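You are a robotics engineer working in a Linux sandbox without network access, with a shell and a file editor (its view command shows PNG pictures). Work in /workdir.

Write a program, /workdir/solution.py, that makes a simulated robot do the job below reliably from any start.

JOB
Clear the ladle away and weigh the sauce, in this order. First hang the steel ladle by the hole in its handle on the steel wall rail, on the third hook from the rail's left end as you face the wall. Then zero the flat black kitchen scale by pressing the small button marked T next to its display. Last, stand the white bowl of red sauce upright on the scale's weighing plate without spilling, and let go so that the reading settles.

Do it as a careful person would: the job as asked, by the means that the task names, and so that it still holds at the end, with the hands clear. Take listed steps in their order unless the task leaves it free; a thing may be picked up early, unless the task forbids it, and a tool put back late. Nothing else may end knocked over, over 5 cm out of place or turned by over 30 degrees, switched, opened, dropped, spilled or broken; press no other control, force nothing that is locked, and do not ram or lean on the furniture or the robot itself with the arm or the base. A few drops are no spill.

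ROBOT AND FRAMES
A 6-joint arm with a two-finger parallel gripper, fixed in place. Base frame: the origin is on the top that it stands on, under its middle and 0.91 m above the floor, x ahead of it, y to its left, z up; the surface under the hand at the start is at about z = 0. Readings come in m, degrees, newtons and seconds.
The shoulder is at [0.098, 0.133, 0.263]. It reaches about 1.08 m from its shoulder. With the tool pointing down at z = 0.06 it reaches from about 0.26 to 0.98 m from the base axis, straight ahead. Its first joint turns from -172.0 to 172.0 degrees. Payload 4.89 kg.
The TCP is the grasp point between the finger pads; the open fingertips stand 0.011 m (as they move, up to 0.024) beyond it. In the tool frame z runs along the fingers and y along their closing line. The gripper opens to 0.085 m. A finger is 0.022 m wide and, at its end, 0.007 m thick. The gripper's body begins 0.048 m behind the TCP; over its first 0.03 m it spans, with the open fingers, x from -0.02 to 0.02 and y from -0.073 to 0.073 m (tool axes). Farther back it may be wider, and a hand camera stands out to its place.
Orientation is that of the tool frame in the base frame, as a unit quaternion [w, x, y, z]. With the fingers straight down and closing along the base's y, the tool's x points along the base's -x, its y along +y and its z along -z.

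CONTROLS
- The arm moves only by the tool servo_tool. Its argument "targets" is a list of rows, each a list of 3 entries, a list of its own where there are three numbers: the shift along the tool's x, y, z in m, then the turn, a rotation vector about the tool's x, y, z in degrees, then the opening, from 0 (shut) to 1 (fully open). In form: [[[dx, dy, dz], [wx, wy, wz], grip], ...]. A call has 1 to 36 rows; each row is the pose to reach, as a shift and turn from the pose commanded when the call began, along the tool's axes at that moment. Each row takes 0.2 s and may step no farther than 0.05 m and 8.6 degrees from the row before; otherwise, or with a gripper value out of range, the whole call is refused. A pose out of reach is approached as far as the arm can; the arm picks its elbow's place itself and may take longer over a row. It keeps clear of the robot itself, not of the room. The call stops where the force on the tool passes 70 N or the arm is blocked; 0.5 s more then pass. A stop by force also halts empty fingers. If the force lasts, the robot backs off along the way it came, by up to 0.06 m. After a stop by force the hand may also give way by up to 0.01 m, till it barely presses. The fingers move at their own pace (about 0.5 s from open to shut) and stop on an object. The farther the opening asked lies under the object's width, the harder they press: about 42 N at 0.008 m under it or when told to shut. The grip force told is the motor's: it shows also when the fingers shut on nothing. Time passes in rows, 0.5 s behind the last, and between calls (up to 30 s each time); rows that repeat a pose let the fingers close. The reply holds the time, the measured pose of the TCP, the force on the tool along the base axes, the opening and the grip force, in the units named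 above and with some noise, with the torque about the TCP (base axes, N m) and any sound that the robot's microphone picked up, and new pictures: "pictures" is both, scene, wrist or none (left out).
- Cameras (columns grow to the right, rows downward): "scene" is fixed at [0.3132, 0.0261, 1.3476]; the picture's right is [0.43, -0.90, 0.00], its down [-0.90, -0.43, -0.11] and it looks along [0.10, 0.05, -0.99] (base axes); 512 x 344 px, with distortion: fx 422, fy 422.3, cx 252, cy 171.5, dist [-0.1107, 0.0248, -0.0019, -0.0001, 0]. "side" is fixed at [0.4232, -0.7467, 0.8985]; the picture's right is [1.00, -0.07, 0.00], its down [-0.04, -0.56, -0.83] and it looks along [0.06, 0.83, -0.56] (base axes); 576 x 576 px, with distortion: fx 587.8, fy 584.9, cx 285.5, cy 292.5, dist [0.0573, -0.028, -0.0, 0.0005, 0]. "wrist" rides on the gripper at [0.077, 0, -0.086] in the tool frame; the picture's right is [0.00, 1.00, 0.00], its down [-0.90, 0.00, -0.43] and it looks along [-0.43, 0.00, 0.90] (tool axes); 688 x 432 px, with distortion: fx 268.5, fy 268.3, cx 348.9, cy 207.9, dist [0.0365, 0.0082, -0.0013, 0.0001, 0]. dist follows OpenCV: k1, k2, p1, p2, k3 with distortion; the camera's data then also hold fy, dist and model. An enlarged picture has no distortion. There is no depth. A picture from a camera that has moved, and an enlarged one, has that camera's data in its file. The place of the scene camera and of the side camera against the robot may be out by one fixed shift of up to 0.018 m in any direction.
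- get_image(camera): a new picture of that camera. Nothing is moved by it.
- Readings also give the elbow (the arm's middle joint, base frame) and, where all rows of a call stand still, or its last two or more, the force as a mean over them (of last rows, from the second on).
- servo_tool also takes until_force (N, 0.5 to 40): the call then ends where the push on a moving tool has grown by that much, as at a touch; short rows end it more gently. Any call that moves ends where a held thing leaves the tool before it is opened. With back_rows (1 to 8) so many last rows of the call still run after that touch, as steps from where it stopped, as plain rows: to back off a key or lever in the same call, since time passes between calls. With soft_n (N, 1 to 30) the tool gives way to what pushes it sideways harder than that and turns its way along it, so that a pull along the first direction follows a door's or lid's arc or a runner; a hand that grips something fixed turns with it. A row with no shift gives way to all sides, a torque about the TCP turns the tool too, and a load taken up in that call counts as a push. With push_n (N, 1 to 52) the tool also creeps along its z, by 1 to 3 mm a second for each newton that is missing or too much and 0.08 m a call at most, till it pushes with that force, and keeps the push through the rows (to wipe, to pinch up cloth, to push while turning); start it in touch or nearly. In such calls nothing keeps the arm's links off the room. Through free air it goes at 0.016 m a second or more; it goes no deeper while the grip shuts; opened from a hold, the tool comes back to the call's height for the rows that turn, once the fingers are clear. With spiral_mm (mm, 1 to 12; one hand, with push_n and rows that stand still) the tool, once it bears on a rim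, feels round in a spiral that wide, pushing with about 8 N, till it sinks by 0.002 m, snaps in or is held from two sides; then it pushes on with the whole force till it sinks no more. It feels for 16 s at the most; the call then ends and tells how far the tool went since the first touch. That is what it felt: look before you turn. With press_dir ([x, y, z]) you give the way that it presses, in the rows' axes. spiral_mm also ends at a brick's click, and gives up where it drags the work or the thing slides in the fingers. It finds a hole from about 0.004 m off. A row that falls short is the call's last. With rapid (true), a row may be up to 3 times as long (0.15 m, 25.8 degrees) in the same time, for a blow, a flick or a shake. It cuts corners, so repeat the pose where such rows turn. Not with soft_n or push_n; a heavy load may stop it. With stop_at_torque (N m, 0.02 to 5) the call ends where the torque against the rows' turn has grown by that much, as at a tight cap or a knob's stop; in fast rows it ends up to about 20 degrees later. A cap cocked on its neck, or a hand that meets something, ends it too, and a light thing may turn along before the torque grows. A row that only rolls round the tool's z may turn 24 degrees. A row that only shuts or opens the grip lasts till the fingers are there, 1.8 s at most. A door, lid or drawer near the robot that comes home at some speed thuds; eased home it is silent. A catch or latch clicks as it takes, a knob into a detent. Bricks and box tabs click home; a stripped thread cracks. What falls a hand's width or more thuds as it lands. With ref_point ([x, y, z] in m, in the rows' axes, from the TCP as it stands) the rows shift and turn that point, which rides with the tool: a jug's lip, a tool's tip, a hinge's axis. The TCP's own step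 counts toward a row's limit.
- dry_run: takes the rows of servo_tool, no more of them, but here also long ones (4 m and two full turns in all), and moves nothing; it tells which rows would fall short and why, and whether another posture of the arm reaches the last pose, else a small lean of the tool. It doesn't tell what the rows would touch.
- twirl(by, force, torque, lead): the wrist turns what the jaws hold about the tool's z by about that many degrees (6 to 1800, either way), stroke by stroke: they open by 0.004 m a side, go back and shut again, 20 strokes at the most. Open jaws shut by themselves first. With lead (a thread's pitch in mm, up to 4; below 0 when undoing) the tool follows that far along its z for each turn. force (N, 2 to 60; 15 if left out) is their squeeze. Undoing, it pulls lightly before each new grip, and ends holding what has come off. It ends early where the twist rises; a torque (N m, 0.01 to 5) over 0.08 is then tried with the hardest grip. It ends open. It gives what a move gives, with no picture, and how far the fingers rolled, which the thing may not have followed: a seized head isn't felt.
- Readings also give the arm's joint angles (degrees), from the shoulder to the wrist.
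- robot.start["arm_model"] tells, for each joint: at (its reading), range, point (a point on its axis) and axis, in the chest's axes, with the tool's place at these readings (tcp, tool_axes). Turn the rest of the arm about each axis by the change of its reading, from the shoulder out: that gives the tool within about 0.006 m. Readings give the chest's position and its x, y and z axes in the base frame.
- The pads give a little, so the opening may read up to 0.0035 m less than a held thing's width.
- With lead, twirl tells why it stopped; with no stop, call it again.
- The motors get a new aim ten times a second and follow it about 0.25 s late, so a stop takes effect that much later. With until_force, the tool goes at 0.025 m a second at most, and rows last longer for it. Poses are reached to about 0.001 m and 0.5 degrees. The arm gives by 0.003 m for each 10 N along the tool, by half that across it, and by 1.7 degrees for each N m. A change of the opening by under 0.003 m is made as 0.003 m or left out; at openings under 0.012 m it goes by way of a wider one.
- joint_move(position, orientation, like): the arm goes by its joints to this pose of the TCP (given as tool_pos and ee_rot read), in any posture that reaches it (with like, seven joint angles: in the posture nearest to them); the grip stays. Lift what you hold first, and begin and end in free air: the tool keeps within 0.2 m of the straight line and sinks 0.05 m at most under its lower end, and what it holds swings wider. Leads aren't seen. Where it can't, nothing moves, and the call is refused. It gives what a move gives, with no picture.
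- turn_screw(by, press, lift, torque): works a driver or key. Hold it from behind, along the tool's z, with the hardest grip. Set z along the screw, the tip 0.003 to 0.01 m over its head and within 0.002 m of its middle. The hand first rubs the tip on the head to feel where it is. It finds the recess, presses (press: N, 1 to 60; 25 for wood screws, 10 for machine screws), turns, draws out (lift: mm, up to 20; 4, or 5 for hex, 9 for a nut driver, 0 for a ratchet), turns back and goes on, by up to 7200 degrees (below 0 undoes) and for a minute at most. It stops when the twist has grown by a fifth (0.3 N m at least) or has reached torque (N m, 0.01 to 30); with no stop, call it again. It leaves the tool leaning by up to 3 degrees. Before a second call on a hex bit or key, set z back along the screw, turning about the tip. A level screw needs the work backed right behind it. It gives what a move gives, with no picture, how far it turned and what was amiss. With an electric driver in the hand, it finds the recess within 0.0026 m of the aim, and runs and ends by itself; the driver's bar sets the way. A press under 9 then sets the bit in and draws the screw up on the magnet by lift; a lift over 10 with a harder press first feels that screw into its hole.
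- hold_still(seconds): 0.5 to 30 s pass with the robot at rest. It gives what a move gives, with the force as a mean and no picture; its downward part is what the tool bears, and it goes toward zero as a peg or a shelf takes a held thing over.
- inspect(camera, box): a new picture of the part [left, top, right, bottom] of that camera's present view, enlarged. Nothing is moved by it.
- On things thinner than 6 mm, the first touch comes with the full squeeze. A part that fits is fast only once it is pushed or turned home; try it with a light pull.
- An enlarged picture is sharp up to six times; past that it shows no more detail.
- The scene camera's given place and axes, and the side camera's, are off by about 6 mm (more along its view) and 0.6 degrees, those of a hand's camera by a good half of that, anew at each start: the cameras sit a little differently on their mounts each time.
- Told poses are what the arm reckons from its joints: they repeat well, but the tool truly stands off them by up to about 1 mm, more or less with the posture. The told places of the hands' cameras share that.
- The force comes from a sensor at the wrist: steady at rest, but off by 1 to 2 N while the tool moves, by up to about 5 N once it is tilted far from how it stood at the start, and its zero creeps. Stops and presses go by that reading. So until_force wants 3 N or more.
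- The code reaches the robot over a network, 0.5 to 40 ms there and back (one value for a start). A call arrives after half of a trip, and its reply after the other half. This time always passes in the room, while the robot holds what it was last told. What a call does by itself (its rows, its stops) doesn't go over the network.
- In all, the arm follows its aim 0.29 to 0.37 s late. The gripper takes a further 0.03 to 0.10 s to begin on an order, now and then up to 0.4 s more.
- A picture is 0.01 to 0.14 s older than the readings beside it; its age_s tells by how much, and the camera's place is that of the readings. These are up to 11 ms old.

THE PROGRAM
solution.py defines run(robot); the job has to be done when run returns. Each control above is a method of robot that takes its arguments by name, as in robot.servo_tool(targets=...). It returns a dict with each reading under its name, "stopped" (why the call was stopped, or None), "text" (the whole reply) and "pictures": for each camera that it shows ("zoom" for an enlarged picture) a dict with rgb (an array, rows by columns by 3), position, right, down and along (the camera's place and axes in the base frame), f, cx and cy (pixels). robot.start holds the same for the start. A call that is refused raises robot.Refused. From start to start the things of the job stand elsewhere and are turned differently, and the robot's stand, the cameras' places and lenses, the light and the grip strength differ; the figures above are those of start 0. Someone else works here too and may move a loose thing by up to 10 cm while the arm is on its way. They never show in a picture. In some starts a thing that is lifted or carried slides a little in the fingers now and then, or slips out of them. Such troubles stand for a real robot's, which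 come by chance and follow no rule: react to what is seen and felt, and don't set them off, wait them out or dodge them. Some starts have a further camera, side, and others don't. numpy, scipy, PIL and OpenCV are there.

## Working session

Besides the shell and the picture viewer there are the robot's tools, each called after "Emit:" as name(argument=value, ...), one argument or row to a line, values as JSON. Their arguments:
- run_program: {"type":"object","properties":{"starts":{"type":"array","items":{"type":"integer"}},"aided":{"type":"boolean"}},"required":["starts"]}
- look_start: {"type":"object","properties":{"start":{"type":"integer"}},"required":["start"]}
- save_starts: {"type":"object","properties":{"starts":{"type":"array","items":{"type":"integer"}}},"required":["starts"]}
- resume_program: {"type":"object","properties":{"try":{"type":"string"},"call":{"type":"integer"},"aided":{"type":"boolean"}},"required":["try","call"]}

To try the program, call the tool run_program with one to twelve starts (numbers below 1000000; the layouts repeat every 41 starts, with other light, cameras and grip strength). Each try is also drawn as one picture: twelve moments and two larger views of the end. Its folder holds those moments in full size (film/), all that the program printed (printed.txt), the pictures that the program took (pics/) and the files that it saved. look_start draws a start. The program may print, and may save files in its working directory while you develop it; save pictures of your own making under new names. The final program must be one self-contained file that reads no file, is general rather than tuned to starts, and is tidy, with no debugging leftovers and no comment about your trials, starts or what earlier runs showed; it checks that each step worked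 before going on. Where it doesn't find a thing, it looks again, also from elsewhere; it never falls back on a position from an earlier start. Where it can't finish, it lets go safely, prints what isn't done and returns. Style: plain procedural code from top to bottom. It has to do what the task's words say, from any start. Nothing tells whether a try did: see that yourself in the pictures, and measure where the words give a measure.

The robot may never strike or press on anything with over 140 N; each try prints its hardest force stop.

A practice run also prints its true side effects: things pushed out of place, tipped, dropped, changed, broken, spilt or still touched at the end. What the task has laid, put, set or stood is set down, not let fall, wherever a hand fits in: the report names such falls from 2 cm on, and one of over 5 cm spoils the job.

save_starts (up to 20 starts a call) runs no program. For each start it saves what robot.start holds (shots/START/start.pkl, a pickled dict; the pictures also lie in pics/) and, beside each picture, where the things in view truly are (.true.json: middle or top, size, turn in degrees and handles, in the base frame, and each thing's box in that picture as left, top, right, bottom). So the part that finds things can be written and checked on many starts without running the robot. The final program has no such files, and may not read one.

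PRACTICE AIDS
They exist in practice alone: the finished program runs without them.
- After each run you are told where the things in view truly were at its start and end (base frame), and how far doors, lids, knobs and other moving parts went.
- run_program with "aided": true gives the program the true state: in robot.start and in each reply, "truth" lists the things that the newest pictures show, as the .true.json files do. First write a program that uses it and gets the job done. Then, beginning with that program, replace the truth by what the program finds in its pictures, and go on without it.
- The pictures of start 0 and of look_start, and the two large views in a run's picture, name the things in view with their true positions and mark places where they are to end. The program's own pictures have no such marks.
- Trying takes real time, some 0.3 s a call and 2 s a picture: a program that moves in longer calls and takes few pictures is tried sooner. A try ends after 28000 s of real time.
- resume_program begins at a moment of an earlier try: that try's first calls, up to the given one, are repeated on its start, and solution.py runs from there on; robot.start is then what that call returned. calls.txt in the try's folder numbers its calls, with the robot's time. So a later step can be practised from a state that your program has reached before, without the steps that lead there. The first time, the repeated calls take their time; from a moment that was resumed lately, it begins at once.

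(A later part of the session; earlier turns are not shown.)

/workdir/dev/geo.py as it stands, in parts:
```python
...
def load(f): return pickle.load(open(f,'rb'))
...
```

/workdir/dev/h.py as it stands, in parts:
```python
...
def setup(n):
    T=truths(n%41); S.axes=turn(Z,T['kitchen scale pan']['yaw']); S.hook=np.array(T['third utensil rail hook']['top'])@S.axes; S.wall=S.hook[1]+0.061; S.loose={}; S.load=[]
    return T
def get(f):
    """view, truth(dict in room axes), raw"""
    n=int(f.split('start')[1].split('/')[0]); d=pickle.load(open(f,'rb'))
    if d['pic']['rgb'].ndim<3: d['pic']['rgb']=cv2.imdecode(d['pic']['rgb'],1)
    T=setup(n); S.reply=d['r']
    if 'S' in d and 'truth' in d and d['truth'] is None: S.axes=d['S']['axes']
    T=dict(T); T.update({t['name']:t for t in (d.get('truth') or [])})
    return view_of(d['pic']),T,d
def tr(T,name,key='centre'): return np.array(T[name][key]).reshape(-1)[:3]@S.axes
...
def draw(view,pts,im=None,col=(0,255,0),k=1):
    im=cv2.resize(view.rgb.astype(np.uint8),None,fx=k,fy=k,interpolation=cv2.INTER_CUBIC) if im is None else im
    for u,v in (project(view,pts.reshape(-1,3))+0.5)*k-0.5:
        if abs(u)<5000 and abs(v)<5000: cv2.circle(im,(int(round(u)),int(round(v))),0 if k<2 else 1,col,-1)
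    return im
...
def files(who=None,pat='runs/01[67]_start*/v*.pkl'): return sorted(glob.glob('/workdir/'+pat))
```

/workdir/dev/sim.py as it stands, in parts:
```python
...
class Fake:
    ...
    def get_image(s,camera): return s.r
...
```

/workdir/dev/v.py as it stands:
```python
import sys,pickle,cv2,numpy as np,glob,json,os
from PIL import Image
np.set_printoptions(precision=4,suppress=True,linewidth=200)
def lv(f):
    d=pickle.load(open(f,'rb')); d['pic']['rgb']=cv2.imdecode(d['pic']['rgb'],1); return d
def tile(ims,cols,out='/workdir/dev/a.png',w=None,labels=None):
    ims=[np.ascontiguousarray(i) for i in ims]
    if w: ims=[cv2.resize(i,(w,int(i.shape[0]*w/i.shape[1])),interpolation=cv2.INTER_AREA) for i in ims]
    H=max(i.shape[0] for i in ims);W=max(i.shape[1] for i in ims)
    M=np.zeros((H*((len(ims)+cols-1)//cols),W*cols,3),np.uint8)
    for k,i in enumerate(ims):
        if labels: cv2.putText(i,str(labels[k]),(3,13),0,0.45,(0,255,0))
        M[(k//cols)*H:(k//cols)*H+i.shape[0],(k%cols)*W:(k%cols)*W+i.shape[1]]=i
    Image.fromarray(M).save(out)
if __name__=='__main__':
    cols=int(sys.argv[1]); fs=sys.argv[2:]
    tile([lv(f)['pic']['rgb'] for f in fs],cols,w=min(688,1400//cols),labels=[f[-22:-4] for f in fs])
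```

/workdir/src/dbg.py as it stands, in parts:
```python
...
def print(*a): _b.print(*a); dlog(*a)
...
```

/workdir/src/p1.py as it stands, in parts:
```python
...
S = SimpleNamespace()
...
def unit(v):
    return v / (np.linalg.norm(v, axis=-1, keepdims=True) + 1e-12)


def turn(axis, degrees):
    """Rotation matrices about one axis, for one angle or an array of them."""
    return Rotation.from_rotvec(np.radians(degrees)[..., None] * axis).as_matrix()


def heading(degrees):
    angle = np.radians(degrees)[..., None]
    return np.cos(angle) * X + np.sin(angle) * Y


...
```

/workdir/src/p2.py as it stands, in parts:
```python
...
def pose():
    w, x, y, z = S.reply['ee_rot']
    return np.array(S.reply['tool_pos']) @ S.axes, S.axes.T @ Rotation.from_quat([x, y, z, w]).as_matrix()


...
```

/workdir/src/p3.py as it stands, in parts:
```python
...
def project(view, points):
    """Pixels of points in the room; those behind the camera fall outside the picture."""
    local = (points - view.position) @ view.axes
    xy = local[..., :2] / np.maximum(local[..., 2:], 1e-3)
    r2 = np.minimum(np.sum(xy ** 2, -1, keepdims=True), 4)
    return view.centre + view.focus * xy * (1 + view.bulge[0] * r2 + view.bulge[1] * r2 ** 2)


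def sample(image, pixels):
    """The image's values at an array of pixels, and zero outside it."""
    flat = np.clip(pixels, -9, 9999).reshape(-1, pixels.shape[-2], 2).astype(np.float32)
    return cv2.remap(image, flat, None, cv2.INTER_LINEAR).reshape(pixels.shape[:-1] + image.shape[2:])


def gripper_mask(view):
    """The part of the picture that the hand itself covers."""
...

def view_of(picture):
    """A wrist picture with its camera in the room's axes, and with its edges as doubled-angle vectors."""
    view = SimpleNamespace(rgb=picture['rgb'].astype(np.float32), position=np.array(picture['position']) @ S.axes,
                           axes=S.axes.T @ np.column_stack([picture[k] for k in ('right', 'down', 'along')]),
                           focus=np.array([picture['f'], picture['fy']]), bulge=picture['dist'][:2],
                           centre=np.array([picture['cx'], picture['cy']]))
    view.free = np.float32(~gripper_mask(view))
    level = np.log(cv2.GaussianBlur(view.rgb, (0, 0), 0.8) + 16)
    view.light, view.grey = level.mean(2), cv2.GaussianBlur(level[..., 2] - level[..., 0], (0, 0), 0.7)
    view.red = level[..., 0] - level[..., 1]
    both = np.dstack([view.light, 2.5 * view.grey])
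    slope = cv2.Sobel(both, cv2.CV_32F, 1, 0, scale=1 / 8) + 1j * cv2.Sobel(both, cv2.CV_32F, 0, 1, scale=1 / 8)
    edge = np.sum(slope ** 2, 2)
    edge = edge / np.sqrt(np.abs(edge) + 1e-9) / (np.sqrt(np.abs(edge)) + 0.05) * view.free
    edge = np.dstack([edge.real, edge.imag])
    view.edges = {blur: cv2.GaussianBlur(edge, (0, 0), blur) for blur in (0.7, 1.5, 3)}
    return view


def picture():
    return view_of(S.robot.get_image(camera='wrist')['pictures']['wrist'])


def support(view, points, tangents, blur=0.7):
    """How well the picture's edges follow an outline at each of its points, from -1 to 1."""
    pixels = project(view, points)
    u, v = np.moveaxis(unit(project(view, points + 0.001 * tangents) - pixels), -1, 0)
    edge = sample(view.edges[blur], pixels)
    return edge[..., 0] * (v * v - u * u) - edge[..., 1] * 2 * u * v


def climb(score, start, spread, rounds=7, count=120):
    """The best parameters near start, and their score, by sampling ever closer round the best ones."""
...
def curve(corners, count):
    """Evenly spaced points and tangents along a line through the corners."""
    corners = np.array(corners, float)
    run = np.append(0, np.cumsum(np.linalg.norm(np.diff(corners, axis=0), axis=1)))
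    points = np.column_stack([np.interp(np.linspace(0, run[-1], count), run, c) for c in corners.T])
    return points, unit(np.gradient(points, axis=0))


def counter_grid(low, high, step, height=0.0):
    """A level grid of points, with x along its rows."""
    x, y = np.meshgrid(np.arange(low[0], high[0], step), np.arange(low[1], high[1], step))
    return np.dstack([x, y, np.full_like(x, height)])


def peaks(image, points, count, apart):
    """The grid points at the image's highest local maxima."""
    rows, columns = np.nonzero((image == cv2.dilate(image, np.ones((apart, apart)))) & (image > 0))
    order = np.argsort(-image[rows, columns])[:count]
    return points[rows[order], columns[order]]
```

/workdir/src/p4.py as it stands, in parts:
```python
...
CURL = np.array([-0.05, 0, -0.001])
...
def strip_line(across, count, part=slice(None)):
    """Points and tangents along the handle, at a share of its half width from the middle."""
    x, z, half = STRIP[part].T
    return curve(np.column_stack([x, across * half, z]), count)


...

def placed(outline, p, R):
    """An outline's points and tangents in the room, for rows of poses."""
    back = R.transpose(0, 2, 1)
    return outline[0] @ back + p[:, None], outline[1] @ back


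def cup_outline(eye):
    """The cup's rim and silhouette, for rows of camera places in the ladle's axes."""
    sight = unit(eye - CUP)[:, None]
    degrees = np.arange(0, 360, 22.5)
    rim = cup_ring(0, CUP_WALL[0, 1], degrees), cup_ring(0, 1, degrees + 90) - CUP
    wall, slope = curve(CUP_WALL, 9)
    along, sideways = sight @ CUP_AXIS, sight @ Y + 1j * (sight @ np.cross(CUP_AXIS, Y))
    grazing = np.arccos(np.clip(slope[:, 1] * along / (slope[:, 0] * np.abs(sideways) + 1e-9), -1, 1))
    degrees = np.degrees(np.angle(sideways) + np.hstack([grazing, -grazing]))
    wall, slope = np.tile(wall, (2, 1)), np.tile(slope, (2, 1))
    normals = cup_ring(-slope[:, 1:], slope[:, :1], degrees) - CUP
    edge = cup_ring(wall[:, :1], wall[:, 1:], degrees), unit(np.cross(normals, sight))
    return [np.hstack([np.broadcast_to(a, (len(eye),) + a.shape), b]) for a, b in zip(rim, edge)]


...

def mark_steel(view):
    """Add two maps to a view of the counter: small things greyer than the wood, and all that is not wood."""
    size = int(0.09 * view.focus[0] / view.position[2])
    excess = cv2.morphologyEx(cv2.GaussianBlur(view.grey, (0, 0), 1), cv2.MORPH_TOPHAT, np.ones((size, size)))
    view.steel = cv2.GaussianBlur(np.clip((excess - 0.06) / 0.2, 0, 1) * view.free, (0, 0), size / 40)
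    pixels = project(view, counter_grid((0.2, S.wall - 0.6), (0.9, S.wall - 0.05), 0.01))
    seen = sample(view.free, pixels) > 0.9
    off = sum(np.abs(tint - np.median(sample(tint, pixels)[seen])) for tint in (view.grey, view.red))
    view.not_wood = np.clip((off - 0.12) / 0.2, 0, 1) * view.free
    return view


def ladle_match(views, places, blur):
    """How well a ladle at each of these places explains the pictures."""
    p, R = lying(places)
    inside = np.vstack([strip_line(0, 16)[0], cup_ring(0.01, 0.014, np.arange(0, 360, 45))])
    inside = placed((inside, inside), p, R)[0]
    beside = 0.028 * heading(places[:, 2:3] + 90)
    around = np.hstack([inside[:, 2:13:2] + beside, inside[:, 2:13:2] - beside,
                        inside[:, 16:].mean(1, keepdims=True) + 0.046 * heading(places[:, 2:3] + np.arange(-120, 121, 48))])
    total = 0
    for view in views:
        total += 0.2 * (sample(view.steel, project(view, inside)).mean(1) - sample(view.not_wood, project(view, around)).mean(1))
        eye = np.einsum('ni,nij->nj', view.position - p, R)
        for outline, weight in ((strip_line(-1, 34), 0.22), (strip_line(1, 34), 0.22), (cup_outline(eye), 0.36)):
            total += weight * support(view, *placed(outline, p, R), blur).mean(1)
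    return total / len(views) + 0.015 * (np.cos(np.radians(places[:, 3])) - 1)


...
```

View /workdir/dev/a.png

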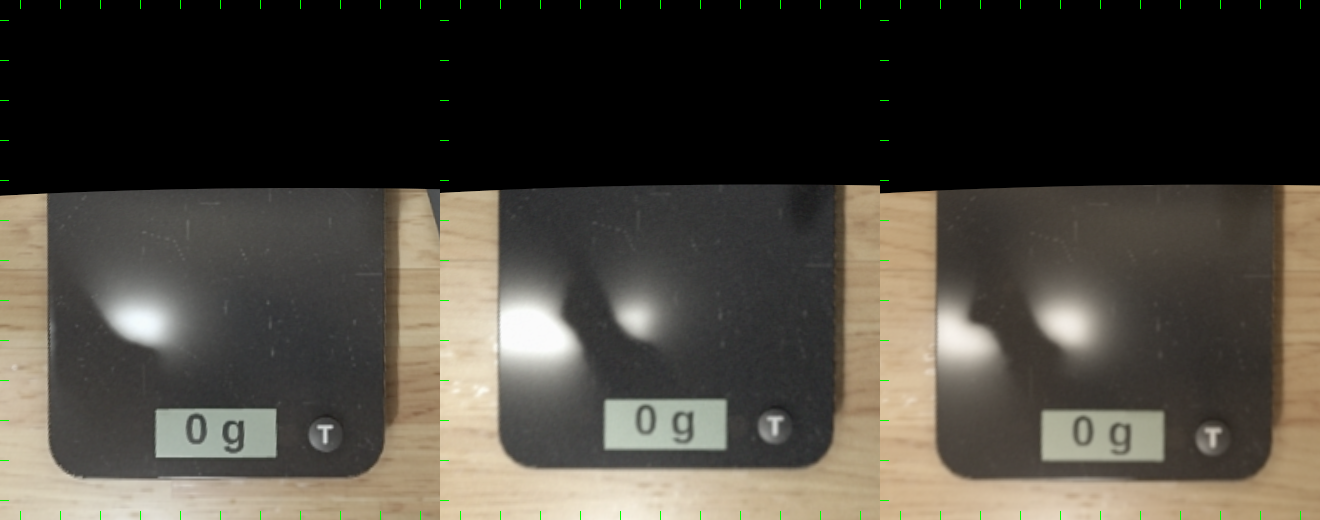

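```bash
cd /workdir && python - <<'E'
s=open('src/p4.py').read()
i=s.index("def mark_steel"); j=s.index("def ladle_match")
s=s[:i]+s[j:]
i=s.index("def placed"); j=s.index("def cup_outline")
placed=s[i:j]; s=s[:i]+s[j:]
open('src/p4.py','w').write(s)
s=open('src/p3.py').read()
s=s.replace("def counter_grid",placed+'''def circle(radius, count, centre=0):
    degrees = np.arange(count) * 360 / count
    return centre + radius * heading(degrees), heading(degrees + 90)


def rectangle(left, front, right, back, count):
    """Points and tangents along a level rectangle's sides, short of its corners."""
    corners = np.array([(left, front, 0), (right, front, 0), (right, back, 0), (left, back, 0)])
    sides = [curve([0.9 * a + 0.1 * b, 0.1 * a + 0.9 * b], count) for a, b in zip(corners, np.roll(corners, -1, 0))]
    return [np.vstack(part) for part in zip(*sides)]


def counter_grid''')
s=s.replace("def support(",'''def counter_picture():
    """A picture with two more maps: small things greyer than the counter's wood, and all that is not wood."""
    view = picture()
    size = int(0.09 * view.focus[0] / view.position[2])
    excess = cv2.morphologyEx(cv2.GaussianBlur(view.grey, (0, 0), 1), cv2.MORPH_TOPHAT, np.ones((size, size)))
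    view.steel = cv2.GaussianBlur(np.clip((excess - 0.06) / 0.2, 0, 1) * view.free, (0, 0), size / 40)
    if S.wood is None:
        pixels = project(view, counter_grid((0.2, S.wall - 0.6), (0.9, S.wall - 0.05), 0.01))
        S.wood = [np.median(sample(tint, pixels)[sample(view.free, pixels) > 0.9]) for tint in (view.grey, view.red)]
    off = np.abs(view.grey - S.wood[0]) + np.abs(view.red - S.wood[1])
    view.not_wood = np.clip((off - 0.12) / 0.2, 0, 1) * view.free
    view.sauce = np.clip((view.red - S.wood[1] - 0.25) / 0.3, 0, 1) * view.free
    return view


def support(''')
s+='''

# ---------------------------------------------------------------- the counter and the rail

COUNTER_DEPTH = 0.62
HOOK_PITCH = 0.1
# A hook's wire from its tip to the rail, and the rail, from the point where things hang.
HOOK_WIRE = curve(np.array([(0, -14, 16), (0, -14, 4), (0, -12.2, -0.2), (0, -8, -2), (0, 8, -2), (0, 12.2, -0.2),
                            (0, 14, 4), (0, 14, 46)]) / 1000, 24)
RAIL = np.array([0, 0.023, 0.052])


def wall_in(view):
    """The direction and distance of the wall, and how clear they are, from the wood's two long borders."""
    step, reach = 0.005, 220
    grid = counter_grid((-reach * step,) * 2, (reach * step,) * 2, step)
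    pixels = project(view, grid)
    usable = cv2.erode(np.uint8((sample(view.free, pixels) > 0.9) & (sample(view.light, pixels) > 3.7)), np.ones((7, 7)))
    grey = cv2.GaussianBlur(sample(view.grey, pixels), (0, 0), 1.2)
    slope = (cv2.Sobel(grey, cv2.CV_32F, 1, 0) + 1j * cv2.Sobel(grey, cv2.CV_32F, 0, 1)) / 8
    strong = (usable > 0) & (np.abs(slope) > 0.017)
    directions = (np.round(np.angle(slope[strong], deg=True) * 2).astype(int) + np.arange(-24, 25)[:, None]) % 720
    distances = np.round(np.sum(heading(directions / 2) * grid[strong], -1) / step).astype(int) + 2 * reach
    votes = np.zeros((720, 4 * reach))
    np.add.at(votes, (directions, distances), np.minimum(np.abs(slope[strong]) / 0.05, 1))
    votes = np.sqrt(cv2.GaussianBlur(votes, (0, 0), sigmaX=1.2, sigmaY=0.5))
    depth = round(COUNTER_DEPTH / step)
    both = votes[:, 2 * reach + 20:2 * reach + depth] + votes[:, 2 * reach + 20 - depth:2 * reach]
    direction, distance = np.unravel_index(both.argmax(), both.shape)
    return direction / 2, (distance + 20) * step, both.max()


def rod_support(view, points, tangents, radius, blur):
    """The support for both sides of a round rod, and whether each of its points is in sight."""
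    across = radius * unit(np.cross(tangents, points - view.position))
    found = support(view, points + across, tangents, blur) + support(view, points - across, tangents, blur)
    return found / 2, sample(view.free, project(view, points))


def hook_support(view, places, blur):
    """For hooks at an array of places: the support for each, that for its piece of rail, and its share in sight."""
    wire, seen = rod_support(view, places[..., None, :] + HOOK_WIRE[0], HOOK_WIRE[1], 0.00175, blur)
    rail, _ = rod_support(view, places[..., None, :] + RAIL + np.outer([-0.04, -0.02, 0.02, 0.04], X), X, 0.006, blur)
    return wire.mean(-1), rail.mean(-1), seen.mean(-1)


def row_match(view, places, offsets, blur):
    """How well a row of hooks, at these numbers of pitches from each place, explains the picture."""
    wire, rail, _ = hook_support(view, places[:, None] + np.outer(offsets, HOOK_PITCH * X), blur)
    return (0.8 * wire + 0.2 * rail).mean(1)


def third_hook_in(view):
    """The third hook from the rail's left end, or None if the picture does not show that end and the hooks."""
    offsets = np.arange(-2, 3)
    grid = np.mgrid[-0.05:0.05:0.004, -0.085:-0.03:0.01, -0.1:0.02:0.005].reshape(3, -1).T
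    grid += [view.position[0], S.wall, view.position[2]]
    guesses = grid[np.argsort(-row_match(view, grid, offsets, 1.5))[:40:8]]
    place, _ = max([climb(lambda places: row_match(view, places, offsets, 0.7), guess, (0.003, 0.008, 0.004))
                    for guess in guesses], key=lambda fit: fit[1])
    row = place + np.outer(np.arange(-5, 6), HOOK_PITCH * X)
    wire, rail, seen = hook_support(view, row, 0.7)
    row, present = row[seen > 0.9], (wire + rail)[seen > 0.9] - 0.4
    first = int(np.argmin(np.append(0, np.cumsum(present))))
    if not 1 <= first <= len(row) - 3 or present[first - 1] > -0.1 or present[first:first + 3].min() < 0.1:
        return None
    return row[first + 2]


# ---------------------------------------------------------------- the bowl and the scale

RIM_RADIUS, RIM_HEIGHT, SAUCE_RADIUS, SAUCE_HEIGHT = 0.0745, 0.067, 0.0525, 0.026
# The scale's parts, from the middle of its weighing plate.
SCALE_TOP = 0.018
SCALE_BODY, DISPLAY, BUTTON = (-0.084, -0.127, 0.084, 0.091), (-0.03, -0.117, 0.03, -0.093), np.array([0.055, -0.104, 0.003])


def bowl_match(view, feet, blur):
    """How well a bowl with its foot at each of these places explains the picture."""
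    def colour(image, radius, height):
        return sample(image, project(view, feet[:, None] + circle(radius, 16, height * Z)[0])).mean(1)

    def edge(radius, height):
        points, tangents = circle(radius, 48, height * Z)
        return support(view, feet[:, None] + points, tangents, blur).mean(1)

    white = colour(view.not_wood, 0.068, RIM_HEIGHT) - colour(view.sauce, 0.068, RIM_HEIGHT)
    return (0.5 * edge(RIM_RADIUS, RIM_HEIGHT) + 0.2 * edge(SAUCE_RADIUS, SAUCE_HEIGHT)
            + 0.3 * np.minimum(colour(view.sauce, 0.025, SAUCE_HEIGHT), white))


def bowl_in(view, low, high, height=0.0):
    """The best place between two corners for the bowl's foot at this height, and how well it fits."""
    def score(places, blur):
        return bowl_match(view, np.insert(places, 2, height, 1), blur)

    grid = counter_grid(low, high, 0.008)
    rough = score(grid.reshape(-1, 3)[:, :2], 3).reshape(grid.shape[:2])
    fits = [climb(lambda places: score(places, 1.5), guess[:2], (0.005, 0.005), 4) for guess in peaks(rough, grid, 3, 5)]
    place, match = max(fits, key=lambda fit: fit[1], default=(low[:2], 0))
    return np.append(place, height), match


def scale_match(view, places, blur):
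    """How well a scale at each row of x, y and heading explains the picture."""
    p, R = np.insert(places[:, :2], 2, SCALE_TOP, 1), turn(Z, places[:, 2])
    parts = (rectangle(*SCALE_BODY, 12), 0.5), (rectangle(*DISPLAY, 6), 0.35), (circle(0.008, 12, BUTTON), 0.15)
    return sum(weight * support(view, *placed(outline, p, R), blur).mean(1) for outline, weight in parts)


def fit_scale(view, guess):
    guess, _ = climb(lambda places: scale_match(view, places, 3), guess, (0.008, 0.008, 5), 4)
    return climb(lambda places: scale_match(view, places, 0.7), guess, (0.002, 0.002, 1), 5)


def scale_in(view, low, high):
    """The best x, y and heading for the scale between two corners, and how well it fits."""
    grid = counter_grid(low, high, 0.01, SCALE_TOP)
    sides = np.vstack([rectangle(-0.07, -0.095, 0.07, 0.095, 5)[0], rectangle(-0.1, -0.125, 0.1, 0.125, 5)[0]])
    yaws = np.arange(0, 180, 15)
    rough = np.array([sample(view.not_wood, project(view, grid[:, :, None] + sides @ turn(Z, yaw).T))
                      @ np.repeat([1, -1], 20) for yaw in yaws])
    headed = np.dstack([grid[..., :2], yaws[rough.argmax(0)]])
    fits = [fit_scale(view, np.append((x, y) + 0.018 * heading(yaw + flip + 90)[:2], yaw + flip))
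            for x, y, yaw in peaks(rough.max(0), headed, 3, 9) for flip in (0, -180)]
    return max(fits, key=lambda fit: fit[1], default=(None, 0))
'''
open('src/p3.py','w').write(s)
s=open('dev/h.py').read()
s=s.replace("S.loose={};","S.loose={}; S.wood=None;")
s+='''
def mark_steel(v,f=None):
    global picture
    if f is not None:
        picture=lambda: view0
        view0=get(os.path.dirname(f)+'/v03.pkl')[0]; counter_picture()
    picture=lambda: v
    return counter_picture()
'''
open('dev/h.py','w').write(s)
E
cd dev && cat > t12.py <<'E'
from h import *
import h
o=[]
for n in range(41):
    d=pickle.load(open(f'../shots/{n}/start.pkl','rb')); T=setup(n); yaw=T['kitchen scale pan']['yaw']; H=S.hook; S.axes=np.eye(3); S.reply=d
    t=time.time(); a,c,sc=wall_in(view_of(d['pictures']['wrist'])); o.append([a-90-yaw,(c-H[1])*1000,sc,time.time()-t])
o=np.array(o); print(o.min(0),o.max(0),o.mean(0))
for f in files(pat='runs/017*/v0[12].pkl'):
    v,T,d=get(f); t=time.time(); H=third_hook_in(v); t=time.time()-t
    w,r,s=hook_support(v,(S.hook if H is None else H)+np.outer(np.arange(-4,3),0.1*X),0.7)
    print(f[-10:-4],None if H is None else np.round((H-S.hook)*1000,1),np.int32(w*100),np.int32(r*100),np.int32(s*10),round(t,1))
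E
python t12.py
```

```text
[-0.5    46.     17.4899  0.1023] [ 0.5    66.     22.8955  0.19  ] [-0.0122 57.582  21.0982  0.1369]
41/v01 [-2.  -1.5  1.5] [ 2  2 47 40 32 61 50] [-11  -5  47  59  64  59  67] [ 8 10 10 10 10 10 10] 0.6
41/v02 [-1.9 -1.2  1.3] [ 0  3 35 35 42 51 51] [ 0  5 25 49 56 58 72] [ 0 10 10 10 10 10 10] 0.5
42/v01 [-3.9  1.1 -0.6] [ 2  0 42 39 36 65 50] [-12  -4  57  62  62  52  49] [ 9 10 10 10 10 10 10] 0.6
42/v02 [-3.3  0.9 -0.7] [ 0  4 42 34 41 50 47] [ 0  2 47 61 63 60 61] [ 0 10 10 10 10 10 10] 0.6
44/v01 [ 2.4 -3.9  7.3] [ 1  3 45 36 32 55 36] [-10   0  46  56  63  56  63] [ 8 10 10 10 10 10 10] 0.6
44/v02 [ 3.1 -3.6  7.2] [ 0  5 35 30 45 40 37] [ 0  1 28 52 59 58 62] [ 0 10 10 10 10 10 10] 0.5
45/v01 [ 3.6 -1.3  3.5] [ 5  5 48 40 34 71 52] [-12  -2  55  64  64  40  44] [ 9 10 10 10 10 10 10] 0.6
45/v02 [ 3.2 -1.1  4.1] [ 0  4 46 45 50 52 48] [ 0  5 46 63 68 40 43] [ 0 10 10 10 10 10 10] 0.6
46/v01 [1.8 2.1 1.7] [ 0  6 42 39 49 54 44] [ 6 -2 49 56 59 62 68] [ 0 10 10 10 10 10 10] 0.5
46/v02 None [ 0  0 25 19 21 34 35] [ 0 -4 40 47 49 47 40] [ 0  3 10 10 10 10 10] 0.6
47/v01 [ 1.7  0.2 -3.4] [ 0  2 43 33 28 66 51] [11  2 53 60 60 49 54] [10 10 10 10 10 10 10] 0.5
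47/v02 [ 1.6  0.5 -3.2] [  0 -10  37  35  37  50  50] [ 0  4 38 61 61 55 57] [ 0 10 10 10 10 10 10] 0.5
49/v01 [-3.5  2.8  3.6] [ 2  1 40 38 28 65 57] [-7  0 50 57 60 50 52] [ 8 10 10 10 10 10 10] 0.6
49/v02 [-3.4  1.3  3.9] [ 0  3 31 32 38 52 52] [ 0  6 37 57 61 58 62] [ 0 10 10 10 10 10 10] 0.5
51/v01 [ 1.9 -7.6 -1.9] [-4  2 51 42 38 65 45] [ 0  0 53 59 63 48 57] [ 8 10 10 10 10 10 10] 0.5
51/v02 [ 2.2 -7.6 -1.5] [ 0 -5 43 46 43 43 47] [ 0 -2 42 62 66 55 57] [ 0 10 10 10 10 10 10] 0.5
52/v01 [1.8 3.5 0.8] [ 1  4 50 40 33 66 54] [11  1 56 55 54 46 45] [10 10 10 10 10 10 10] 0.5
52/v02 [1.6 3.6 1.2] [  0 -11  41  44  42  53  48] [ 0  4 48 62 62 54 54] [ 0 10 10 10 10 10 10] 0.5
53/v01 [-0.8  1.3  4.2] [ 7  5 39 35 29 63 59] [ 2  5 53 56 60 51 50] [ 9 10 10 10 10 10 10] 0.6
53/v02 [-0.6  1.3  3.5] [ 0 -1 40 35 46 51 50] [ 0  1 41 60 57 54 49] [ 0 10 10 10 10 10 10] 0.6
54/v01 [1.8 1.6 2.4] [ 0  2 44 40 28 63 53] [-7 -1 49 57 63 60 72] [ 9 10 10 10 10 10 10] 0.5
54/v02 [3.5 2.  2.7] [ 0  4 36 34 41 46 51] [ 0 -1 41 55 60 60 75] [ 0 10 10 10 10 10 10] 0.6
55/v01 [ 2.7  1.3 -3.9] [ 0  2 42 34 33 60 51] [-10  -2  49  57  58  61  74] [10 10 10 10 10 10 10] 0.5
55/v02 [ 2.6  1.8 -3.6] [ 0  3 35 34 37 46 52] [ 0  3 39 54 59 60 73] [ 0 10 10 10 10 10 10] 0.5
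```

```bash
cd /workdir/dev && python - <<'E'
from h import *
ims=[];acc=0
for f in files(pat='runs/017*/v03.pkl'):
    v,T,d=get(f); acc=acc+v.rgb
for f in ('017_start44','017_start51'):
    v,T,d=get(f'/workdir/runs/{f}/v03.pkl'); p,R=pose(); w=0.0425
    v.rgb=np.clip(v.rgb**0.6*9,0,255)
    pts=[]
    for s in(-1,1):
        for a,b in (((0.011,w,0.011),(0.011,w,-0.0265)),((0.011,w,0.011),(-0.011,w,0.011)),((-0.011,w,0.011),(-0.011,w,-0.0265)),((0.011,w,0.011),(0.011,w+0.007,0.011)),((0.011,w+.007,0.011),(0.011,w+0.007,-0.0265))):
            pts.append(np.linspace(a,b,8)*[1,s,1])
    im=draw(v,p+np.vstack(pts)@R.T,k=3); ims.append(im[720:1180,380:1740])
ims.append(cv2.resize(np.uint8(np.clip((acc/12)**0.6*9,0,255)),None,fx=3,fy=3)[720:1180,380:1740])
tile(ims,1)
E
```

```text
(no output)
```

View /workdir/dev/a.png

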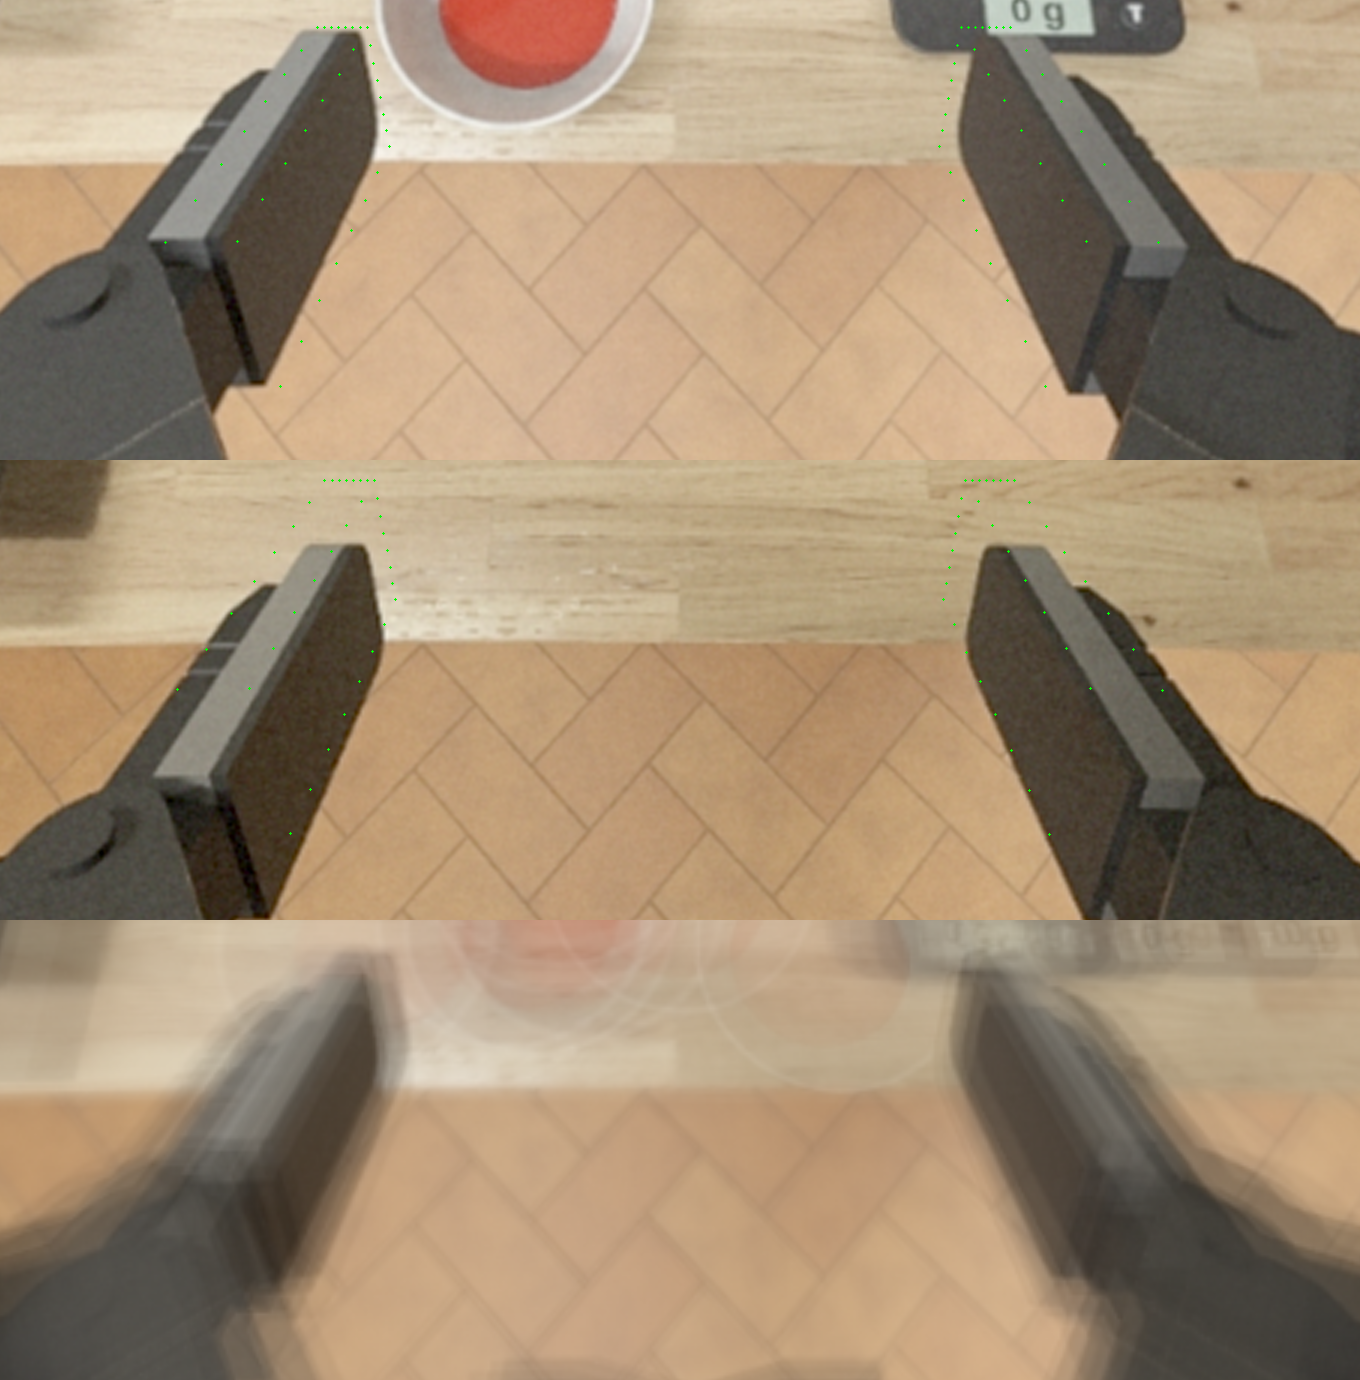

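```bash
cd /workdir && python - <<'E'
s=open('src/p3.py').read()
s=s.replace('''def view_of(picture):
    """A wrist picture with its camera in the room's axes, and with its edges as doubled-angle vectors."""
    view = SimpleNamespace(rgb=picture['rgb'].astype(np.float32), position=np.array(picture['position']) @ S.axes,
                           axes=S.axes.T @ np.column_stack([picture[k] for k in ('right', 'down', 'along')]),
                           focus=np.array([picture['f'], picture['fy']]), bulge=picture['dist'][:2],
                           centre=np.array([picture['cx'], picture['cy']]))
    view.free = np.float32(~gripper_mask(view))
''','''def view_of(picture, hide_hand=True):
    """A wrist picture with its camera in the room's axes, and with its edges as doubled-angle vectors."""
    view = SimpleNamespace(rgb=picture['rgb'].astype(np.float32), focus=np.array([picture['f'], picture['fy']]),
                           centre=np.array([picture['cx'], picture['cy']]), bulge=picture['dist'][:2],
                           position=np.array(picture['position']) @ S.axes + pose()[1] @ S.camera_shift,
                           axes=S.axes.T @ np.column_stack([picture[k] for k in ('right', 'down', 'along')]))
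    view.free = np.float32(~(gripper_mask(view) & hide_hand))
''')
s=s.replace('''def picture():
    return view_of(S.robot.get_image(camera='wrist')['pictures']['wrist'])
''','''def picture(hide_hand=True):
    return view_of(S.robot.get_image(camera='wrist')['pictures']['wrist'], hide_hand)
''')
s=s.replace('''

# ---------------------------------------------------------------- the counter and the rail
''','''

def camera_shift_in(view):
    """How far the camera sits from its told place, in the tool's axes, from the edges of the open finger pads."""
    inner, outer, tip, heel = 0.0425, 0.0497, 0.011, -0.0265
    lines = [((0.011, inner, tip), (0.011, outer, tip), 8), ((0.011, inner, tip), (-0.011, inner, tip), 12),
             ((-0.011, inner, tip), (-0.011, inner, heel), 16), ((0.011, outer, tip), (0.011, outer, heel), 8),
             ((0.011, inner, heel), (0.011, outer, heel), 4), ((-0.011, inner, heel), (-0.011, inner + 0.004, heel), 4)]
    edges = [curve(np.array([a, b]) * (1, side, 1), count) for a, b, count in lines for side in (-1, 1)]
    points, tangents = [np.vstack(part) for part in zip(*edges)]
    p, R = pose()

    def score(shifts, blur):
        return support(view, p + (points - shifts[:, None]) @ R.T, tangents @ R.T, blur).mean(1)

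    grid = np.mgrid[-12:13:1.5, -12:13:1.5, -12:13:1.5].reshape(3, -1).T / 1000
    return climb(lambda shifts: score(shifts, 0.7), grid[score(grid, 3).argmax()], [0.001] * 3)


# ---------------------------------------------------------------- the counter and the rail
''')
open('src/p3.py','w').write(s)
s=open('dev/h.py').read()
s=s.replace("    return view_of(d['pic']),T,d","""    S.camera_shift=np.zeros(3)
    if 'S' in d and 'camera_shift' in d['S']: S.camera_shift=d['S']['camera_shift']
    elif cal:
        key=os.path.dirname(f)
        if key not in _cal:
            ref=[k for k in (key+'/v01.pkl',f'/workdir/shots/{n}/start.pkl') if os.path.exists(k)][0]
            e=pickle.load(open(ref,'rb'))
            if 'pic' in e: pic=e['pic']; pic['rgb']=cv2.imdecode(pic['rgb'],1); S.reply=e['r']
            else: pic=e['pictures']['wrist']; S.reply=e
            _cal[key]=camera_shift_in(view_of(pic,False))[0]; S.reply=d['r']
        S.camera_shift=_cal[key]
    return view_of(d['pic']),T,d""").replace("def get(f):","_cal={}\ndef get(f,cal=True):").replace("S.wood=None;","S.wood=None; S.camera_shift=np.zeros(3);")
open('dev/h.py','w').write(s)
E
cd dev && cat > t13.py <<'E'
from h import *
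E=[]
for f in files(pat='runs/017*/v01.pkl'):
    o=[]
    for k in (1,3):
        v,T,d=get(f.replace('v01','v0%d'%k),False); sh,sc=camera_shift_in(view_of(d['pic'],False)); o+=[np.round(sh*1000,1),round(sc,2)]
    v,T,d=get(f); H=third_hook_in(v); E.append((H-S.hook)*1000)
    print(f[-10:-8],*o,np.round((H-S.hook)*1000,1))
print(np.mean(E,0),np.std(E,0))
o=[]
for n in range(41):
    d=pickle.load(open(f'../shots/{n}/start.pkl','rb')); T=setup(n); S.reply=d
    sh,sc=camera_shift_in(view_of(d['pictures']['wrist'],False)); o.append([*sh*1000,sc])
o=np.array(o); print(o.mean(0),o.std(0),o.min(0),o.max(0))
E
python t13.py
```

```text
41 [-0.7  1.9  1.1] 0.53 [0.1 1.8 1.8] 0.52 [-0.1 -0.3  1. ]
42 [ 2.6  1.6 -1.2] 0.53 [3.8 1.5 2.1] 0.48 [-2.4 -0.4  1.8]
44 [-3.7 -0.8  3.4] 0.5 [-3.6 -0.4  3.5] 0.46 [ 1.6 -0.2  3.9]
45 [-3.4 -3.3  0.9] 0.45 [-5.1 -3.   1.8] 0.52 [ 0.2 -0.1  0.3]
46 [-0.2 -1.5 -2.1] 0.5 [ 0.6 -1.8  0.3] 0.53 [ 0.3 -0.2  1.4]
47 [ 2.6 -0.  -0. ] 0.54 [ 2.8 -0.2  0.5] 0.49 [ 1.6 -0.  -0.9]
49 [-3.5  0.2 -1.6] 0.49 [-4.4 -0.1 -0.8] 0.51 [-3.4  1.2 -0.1]
51 [ 1.3 -0.8  7.5] 0.51 [ 3.8 -0.8  8.6] 0.54 [ 1.2 -0.   0. ]
52 [ 1.5 -2.8 -2.4] 0.49 [ 1.3 -2.8 -3.3] 0.46 [-1.   1.3  2.1]
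53 [-2.2 -0.5 -1.6] 0.49 [-4.8  0.3 -0.3] 0.46 [-1.3  0.2  1.7]
54 [-0.7 -2.4 -1.9] 0.5 [-0.9 -2.2  0.3] 0.51 [-0.6 -0.4  1.6]
55 [ 4.  -1.9 -0.7] 0.55 [ 4.5 -1.7 -0.9] 0.53 [0.8 0.3 0.2]
[-0.2544  0.1164  1.0817] [1.4801 0.5581 1.2214]
[-0.4116  0.0128  2.7137  0.5044] [2.4398 2.1629 4.3481 0.0322] [-5.4192 -5.7978 -6.8984  0.4448] [ 5.2354  4.15   12.6882  0.5618]
```

```bash
cd /workdir/dev && cat > t14.py <<'E'
from h import *
D=[]
for f in files(pat='runs/017*/v0[13].pkl'):
    v,T,d=get(f,False); v=view_of(d['pic'],False); D.append([v,pose(),camera_shift_in(v)[0]])
def model(x):
    inner,tip=0.0425,0.011; outer,heel,half,rear,o2=x/1000
    lines = [((half, inner, tip), (half, outer, tip), 8), ((half, inner, tip), (-half, inner, tip), 12),
             ((-half, inner, tip), (-half, inner, heel), 16), ((half, outer, tip), (half, outer, heel), 8),
             ((half, inner, heel), (half, outer, heel), 4), ((-half, inner, rear), (-half, inner + 0.004, rear), 4),((half,o2,tip),(half,o2,heel),8)]
    edges = [curve(np.array([a, b]) * (1, side, 1), count) for a, b, count in lines for side in (-1, 1)]
    return [np.vstack(part) for part in zip(*edges)]
def sc(d,m,sh): v,(p,R),_=d; return support(v,p+(m[0]-sh[:,None])@R.T,m[1]@R.T,0.7)
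def tot(x):
    m=model(x); return np.mean([climb(lambda s:sc(d,m,s).mean(1),d[2],[0.001]*3,4,60)[1] for d in D])
x=np.array([49.7,-26.5,11,-26.5,44.])
for it in range(2):
  for i in range(5):
    c=x[i]+np.arange(-3,4)*(0.5 if it==0 else 0.25); r=[tot(np.where(np.arange(5)==i,a,x)) for a in c]; x[i]=c[np.argmax(r)]
  print(x,max(r))
m=model(x); o=[]
for d in D: d[2]=climb(lambda s:sc(d,m,s).mean(1),d[2],[0.0015]*3)[0]; o.append(sc(d,m,d[2][None])[0])
print(np.round([np.mean(a) for a in np.split(np.mean(o,0),np.cumsum([16,24,32,16,8,8]))],2))
s=np.array([d[2] for d in D])*1000; print((s[::2]-s[1::2]).std(0),s.mean(0))
E
time python t14.py
```

```text
[ 48.7 -25.5  10.5 -26.   44. ] 0.5620755564712576
[ 49.45 -24.75  10.   -25.5   44.5 ] 0.5968097539056689
[0.57 0.66 0.8  0.47 0.02 0.44 0.63]
[0.6978 0.2818 0.4032] [-0.1383 -0.8594  1.4235]
real	0m15.916s
user	0m15.329s
sys	0m0.820s
```

```bash
cd /workdir && python - <<'E'
s=open('src/p3.py').read()
i=s.index("    inner, outer, tip, heel = 0.0425"); j=s.index("    edges = [curve(np.array([a, b])")
s=s[:i]+'''    half, inner, seam, outer, tip, heel = 0.0102, 0.0425, 0.0445, 0.0495, 0.011, -0.0255
    lines = [((half, inner, tip), (half, outer, tip), 8), ((half, inner, tip), (-half, inner, tip), 12),
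             ((-half, inner, tip), (-half, inner, heel), 16), ((-half, inner, heel), (-half, outer - 0.003, heel), 4),
             ((half, seam, tip), (half, seam, heel), 8), ((half, outer, tip), (half, outer, heel), 8)]
'''+s[j:]
open('src/p3.py','w').write(s)
E
cd dev && python t13.py | tail -6; cat > t15.py <<'E'
from h import *
lo=lambda:(0.12,S.wall-0.62); hi=lambda:(S.hook[0]+0.62,S.wall-0.05)
for dd in sorted(glob.glob('/workdir/runs/017*')):
  fs=sorted(glob.glob(dd+'/v*.pkl')); print(dd[-2:],end=' ')
  for f in fs[2:5]+fs[-2:-1]:
    v,T,d=get(f); mark_steel(v,f); b,sc=bowl_in(v,lo(),hi()); print('B',np.round((b-tr(T,'small bowl'))[:2]*1000).astype(int),round(sc,2),end=' ')
  for f in fs[2:4]+fs[-1:]:
    v,T,d=get(f); mark_steel(v,f); t=time.time(); b,sc=scale_in(v,lo(),hi()); print('S',np.round([*(b[:2]-tr(T,'kitchen scale pan','top')[:2])*1000,b[2]]).astype(int),round(sc,2),end=' ')
  print(round(time.time()-t,1))
E
python t15.py
```

```text
52 [ 1.1 -2.8 -3. ] 0.64 [ 1.6 -2.9 -2.4] 0.6 [-0.9  0.6  1.7]
53 [-1.7 -0.5 -0.5] 0.62 [-2.4  0.1  0.1] 0.61 [-1.3  1.1  2.4]
54 [-0.4 -2.5 -0.9] 0.63 [-1.4 -2.3 -0. ] 0.63 [-0.6  0.6  1.8]
55 [ 4.4 -2.   0.2] 0.61 [ 4.8 -1.8 -0.1] 0.65 [0.7 1.2 0.5]
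[-0.2428  0.9649  1.4002] [1.4986 0.477  1.1129]
[-0.5887  0.0206  1.954   0.5976] [2.3565 2.1625 4.3253 0.0245] [-5.774  -5.6972 -7.7886  0.5406] [ 4.7471  4.3231 11.3287  0.6418]
41 B [1 1] 0.77 B [3 2] 0.52 B [-1  3] 0.46 B [-1  3] 0.46 S [-1 -1 -1] 0.75 S [ 1  1 -1] 0.75 S [-385  168 -149] 0.14 0.4
42 B [-3  0] 0.67 B [1 2] 0.61 B [154 380] 0.2 B [-1  0] 0.78 S [-3  4  1] 0.76 S [-1  3  0] 0.73 S [  38 -212 -186] 0.1 0.4
44 B [1 6] 0.77 B [5 6] 0.74 B [330 360] 0.18 B [321 344] 0.15 S [ 1  3 -1] 0.58 S [ 3  5 -1] 0.78 S [ 36 -41 -91] 0.24 0.4
45 B [-1  2] 0.83 B [1 1] 0.79 B [289 345] 0.18 B [-1 -1] 0.81 S [-3  0  0] 0.48 S [ 0  1 -1] 0.79 S [-44 -94  89] 0.21 0.4
46 B [0 0] 0.79 B [2 2] 0.73 B [240 340] 0.18 B [ 1 -1] 0.77 S [-2  1  0] 0.75 S [0 1 0] 0.67 S [-36 -93  89] 0.19 0.4
47 B [3 0] 0.62 B [9 1] 0.47 B [420 363] 0.21 B [ 1 -1] 0.78 S [ 2 -1  0] 0.61 S [ 3 -1 -1] 0.77 S [   2  -87 -181] 0.22 0.4
49 B [-3  1] 0.78 B [-2 -1] 0.73 B [299 333] 0.19 B [-2  1] 0.76 S [-6  4  1] 0.73 S [-4  1  0] 0.76 S [-36 -95  91] 0.18 0.4
51 B [ 1 -1] 0.81 B [ 3 -2] 0.72 B [0 0] 0.66 B [ 1 -1] 0.75 S [0 0 0] 0.75 S [ 1  0 -1] 0.76 S [  2 -33   1] 0.2 0.3
52 B [1 3] 0.75 B [2 0] 0.75 B [318 364] 0.2 B [0 1] 0.79 S [-1  4  0] 0.56 S [0 2 0] 0.78 S [-42 -43  91] 0.19 0.3
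53 B [-2 -4] 0.78 B [-1  2] 0.69 B [-1  2] 0.59 B [-1  1] 0.77 S [-3  1  0] 0.55 S [1 2 0] 0.78 S [  -1  -86 -179] 0.22 0.3
54 B [-3 -1] 0.8 B [0 4] 0.77 B [134 285] 0.19 B [1 2] 0.75 S [-3  0  0] 0.72 S [0 2 0] 0.77 S [ -1 -85 179] 0.21 0.4
55 B [0 0] 0.78 B [3 1] 0.73 B [-1  1] 0.25 B [1 0] 0.76 S [-1  1 -1] 0.63 S [ 1  1 -1] 0.77 S [  1 -49   0] 0.23 0.4
```

```bash
cd /workdir && sed -i 's/0.0102, 0.0425, 0.0445, 0.0495, 0.011, -0.0255/0.0102, 0.0425, 0.0445, 0.0495, 0.01, -0.0265/' src/p3.py && cat >> src/p4.py <<'E'


def held(grips, side):
    """The ladle's origin and axes in the tool's axes, with its face between the pads.

    Each row holds the curl's place, the ladle's pivot between the pads and its bend out of their plane.
    The curl lies towards `side` of the tool's y.
    """
    grips = np.atleast_2d(grips)
    R = turn(Y, -grips[:, 3]) @ np.column_stack([-X, side * Z, -side * Y]) @ np.diag([1, -1, 1]) @ turn(Y, -grips[:, 4])
    return grips[:, :3] - R @ CURL, R


def curl_in(view, side):
    """The grip, as `held` takes it, that fits the curl in the picture best, and how well it fits."""
    tool, axes = pose()
    near, far = strip_line(side, 36, slice(14)), strip_line(-side, 20, slice(3, 13))
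    pinched = strip_line(0, 60)[0]

    def score(grips, blur):
        p, R = held(grips, side)
        strip = placed((pinched, pinched), p, R)[0]
        between = strip[np.arange(len(p)), np.abs(strip[..., 0]).argmin(1)]
        odd = ((between[:, 1] + 0.0015 * side) / 0.008) ** 2 + (np.maximum(np.abs(between[:, 2] - 0.008) - 0.018, 0) / 0.02) ** 2
        p, R = tool + p @ axes.T, axes @ R
        edges = 0.75 * support(view, *placed(near, p, R), blur).mean(1) + 0.25 * support(view, *placed(far, p, R), blur).mean(1)
        return edges - 0.3 * odd - ((grips[:, 4] - 11) / 25) ** 2

    grid = np.mgrid[0.025:0.075:0.0015, 0:1, -0.035:0.04:0.004, -10:51:15, 11:12].reshape(5, -1).T + [0, 0.0125 * side, 0, 0, 0]
    guesses = grid[np.argsort(-score(grid, 3))[:12:3]]
    return max([climb(lambda grips: score(grips, 1.5), guess, (0.002, 0.001, 0.004, 8, 2), 9) for guess in guesses],
               key=lambda fit: fit[1])


def hook_near(view, guess):
    """The hook's place from close by, fitted together with its neighbours, and how well it fits."""
    guess, _ = climb(lambda places: row_match(view, places, (-1, 0, 1), 3), guess, [0.003] * 3, 4)
    return climb(lambda places: row_match(view, places, (-1, 0, 1), 1.5), guess, [0.001] * 3, 5)
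E
cd dev && cat > t16.py <<'E'
from h import *
ims=[]
for f in ('008_start9/g1','008_start9/g2','008_start9/h1','009_start9/a0','009_start9/a1','009_start9/a2'):
    v,T,d=get(f'/workdir/runs/{f}.pkl'); p,R=pose(); t=time.time()
    g,sc=curl_in(v,-1); hp,hR=held(g,-1); hp,hR=p+hp@R.T,R@hR
    H,hs=hook_near(v,S.hook)
    print(f,np.round(g*[1e3,1e3,1e3,1,1],1),round(sc,2),'det',round(np.linalg.det(hR[0])),'curl',np.round((p+R@g[:3]-S.hook)*1000,1),'hook',np.round((H-S.hook)*1000,1),round(hs,2),round(time.time()-t,1),'o2',round(curl_in(v,1)[1],2))
    im=draw(v,np.vstack([placed(strip_line(s,50,slice(15)),hp,hR)[0][0] for s in(-1,1)]),k=2)
    im=draw(v,(H+np.outer([-1,0,1],0.1*X))[:,None]+HOOK_WIRE[0],im=im,col=(255,0,0),k=2)
    ims.append(im[:520,400:866])
tile(ims,3)
E
python t16.py
```

```text
008_start9/g1 [ 48.3 -13.1   5.2  12.   14.6] 0.46 det 1 curl [  85.4 -151.1 -507.5] hook [0. 0. 0.] 0.0 0.2 o2 0.31
008_start9/g2 [ 44.  -13.9  22.5  13.4  14.9] 0.49 det 1 curl [  85.3 -161.2 -472.6] hook [0. 0. 0.] 0.0 0.2 o2 0.42
008_start9/h1 [ 53.3 -12.8  -3.2 -32.6  13.8] 0.44 det 1 curl [-12.9 -44.3 -12.9] hook [-0.3 -0.8 -0.1] 0.2 0.2 o2 0.25
009_start9/a0 [ 50.5 -13.9   2.5 -26.1  14.3] 0.43 det 1 curl [ -1.9 -37.9  12. ] hook [-0.4 -0.5  0.2] 0.27 0.2 o2 0.23
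009_start9/a1 [ 50.9 -14.1   2.  -26.8  14. ] 0.4 det 1 curl [-1.7  8.  12.3] hook [-0.6 -0.3  0.6] 0.15 0.2 o2 0.27
009_start9/a2 [ 26.7 -13.6  40.7  62.1  14. ] 0.22 det 1 curl [ -8.   36.6 -30.6] hook [-1.  -0.1  0.8] 0.1 0.2 o2 0.14
```

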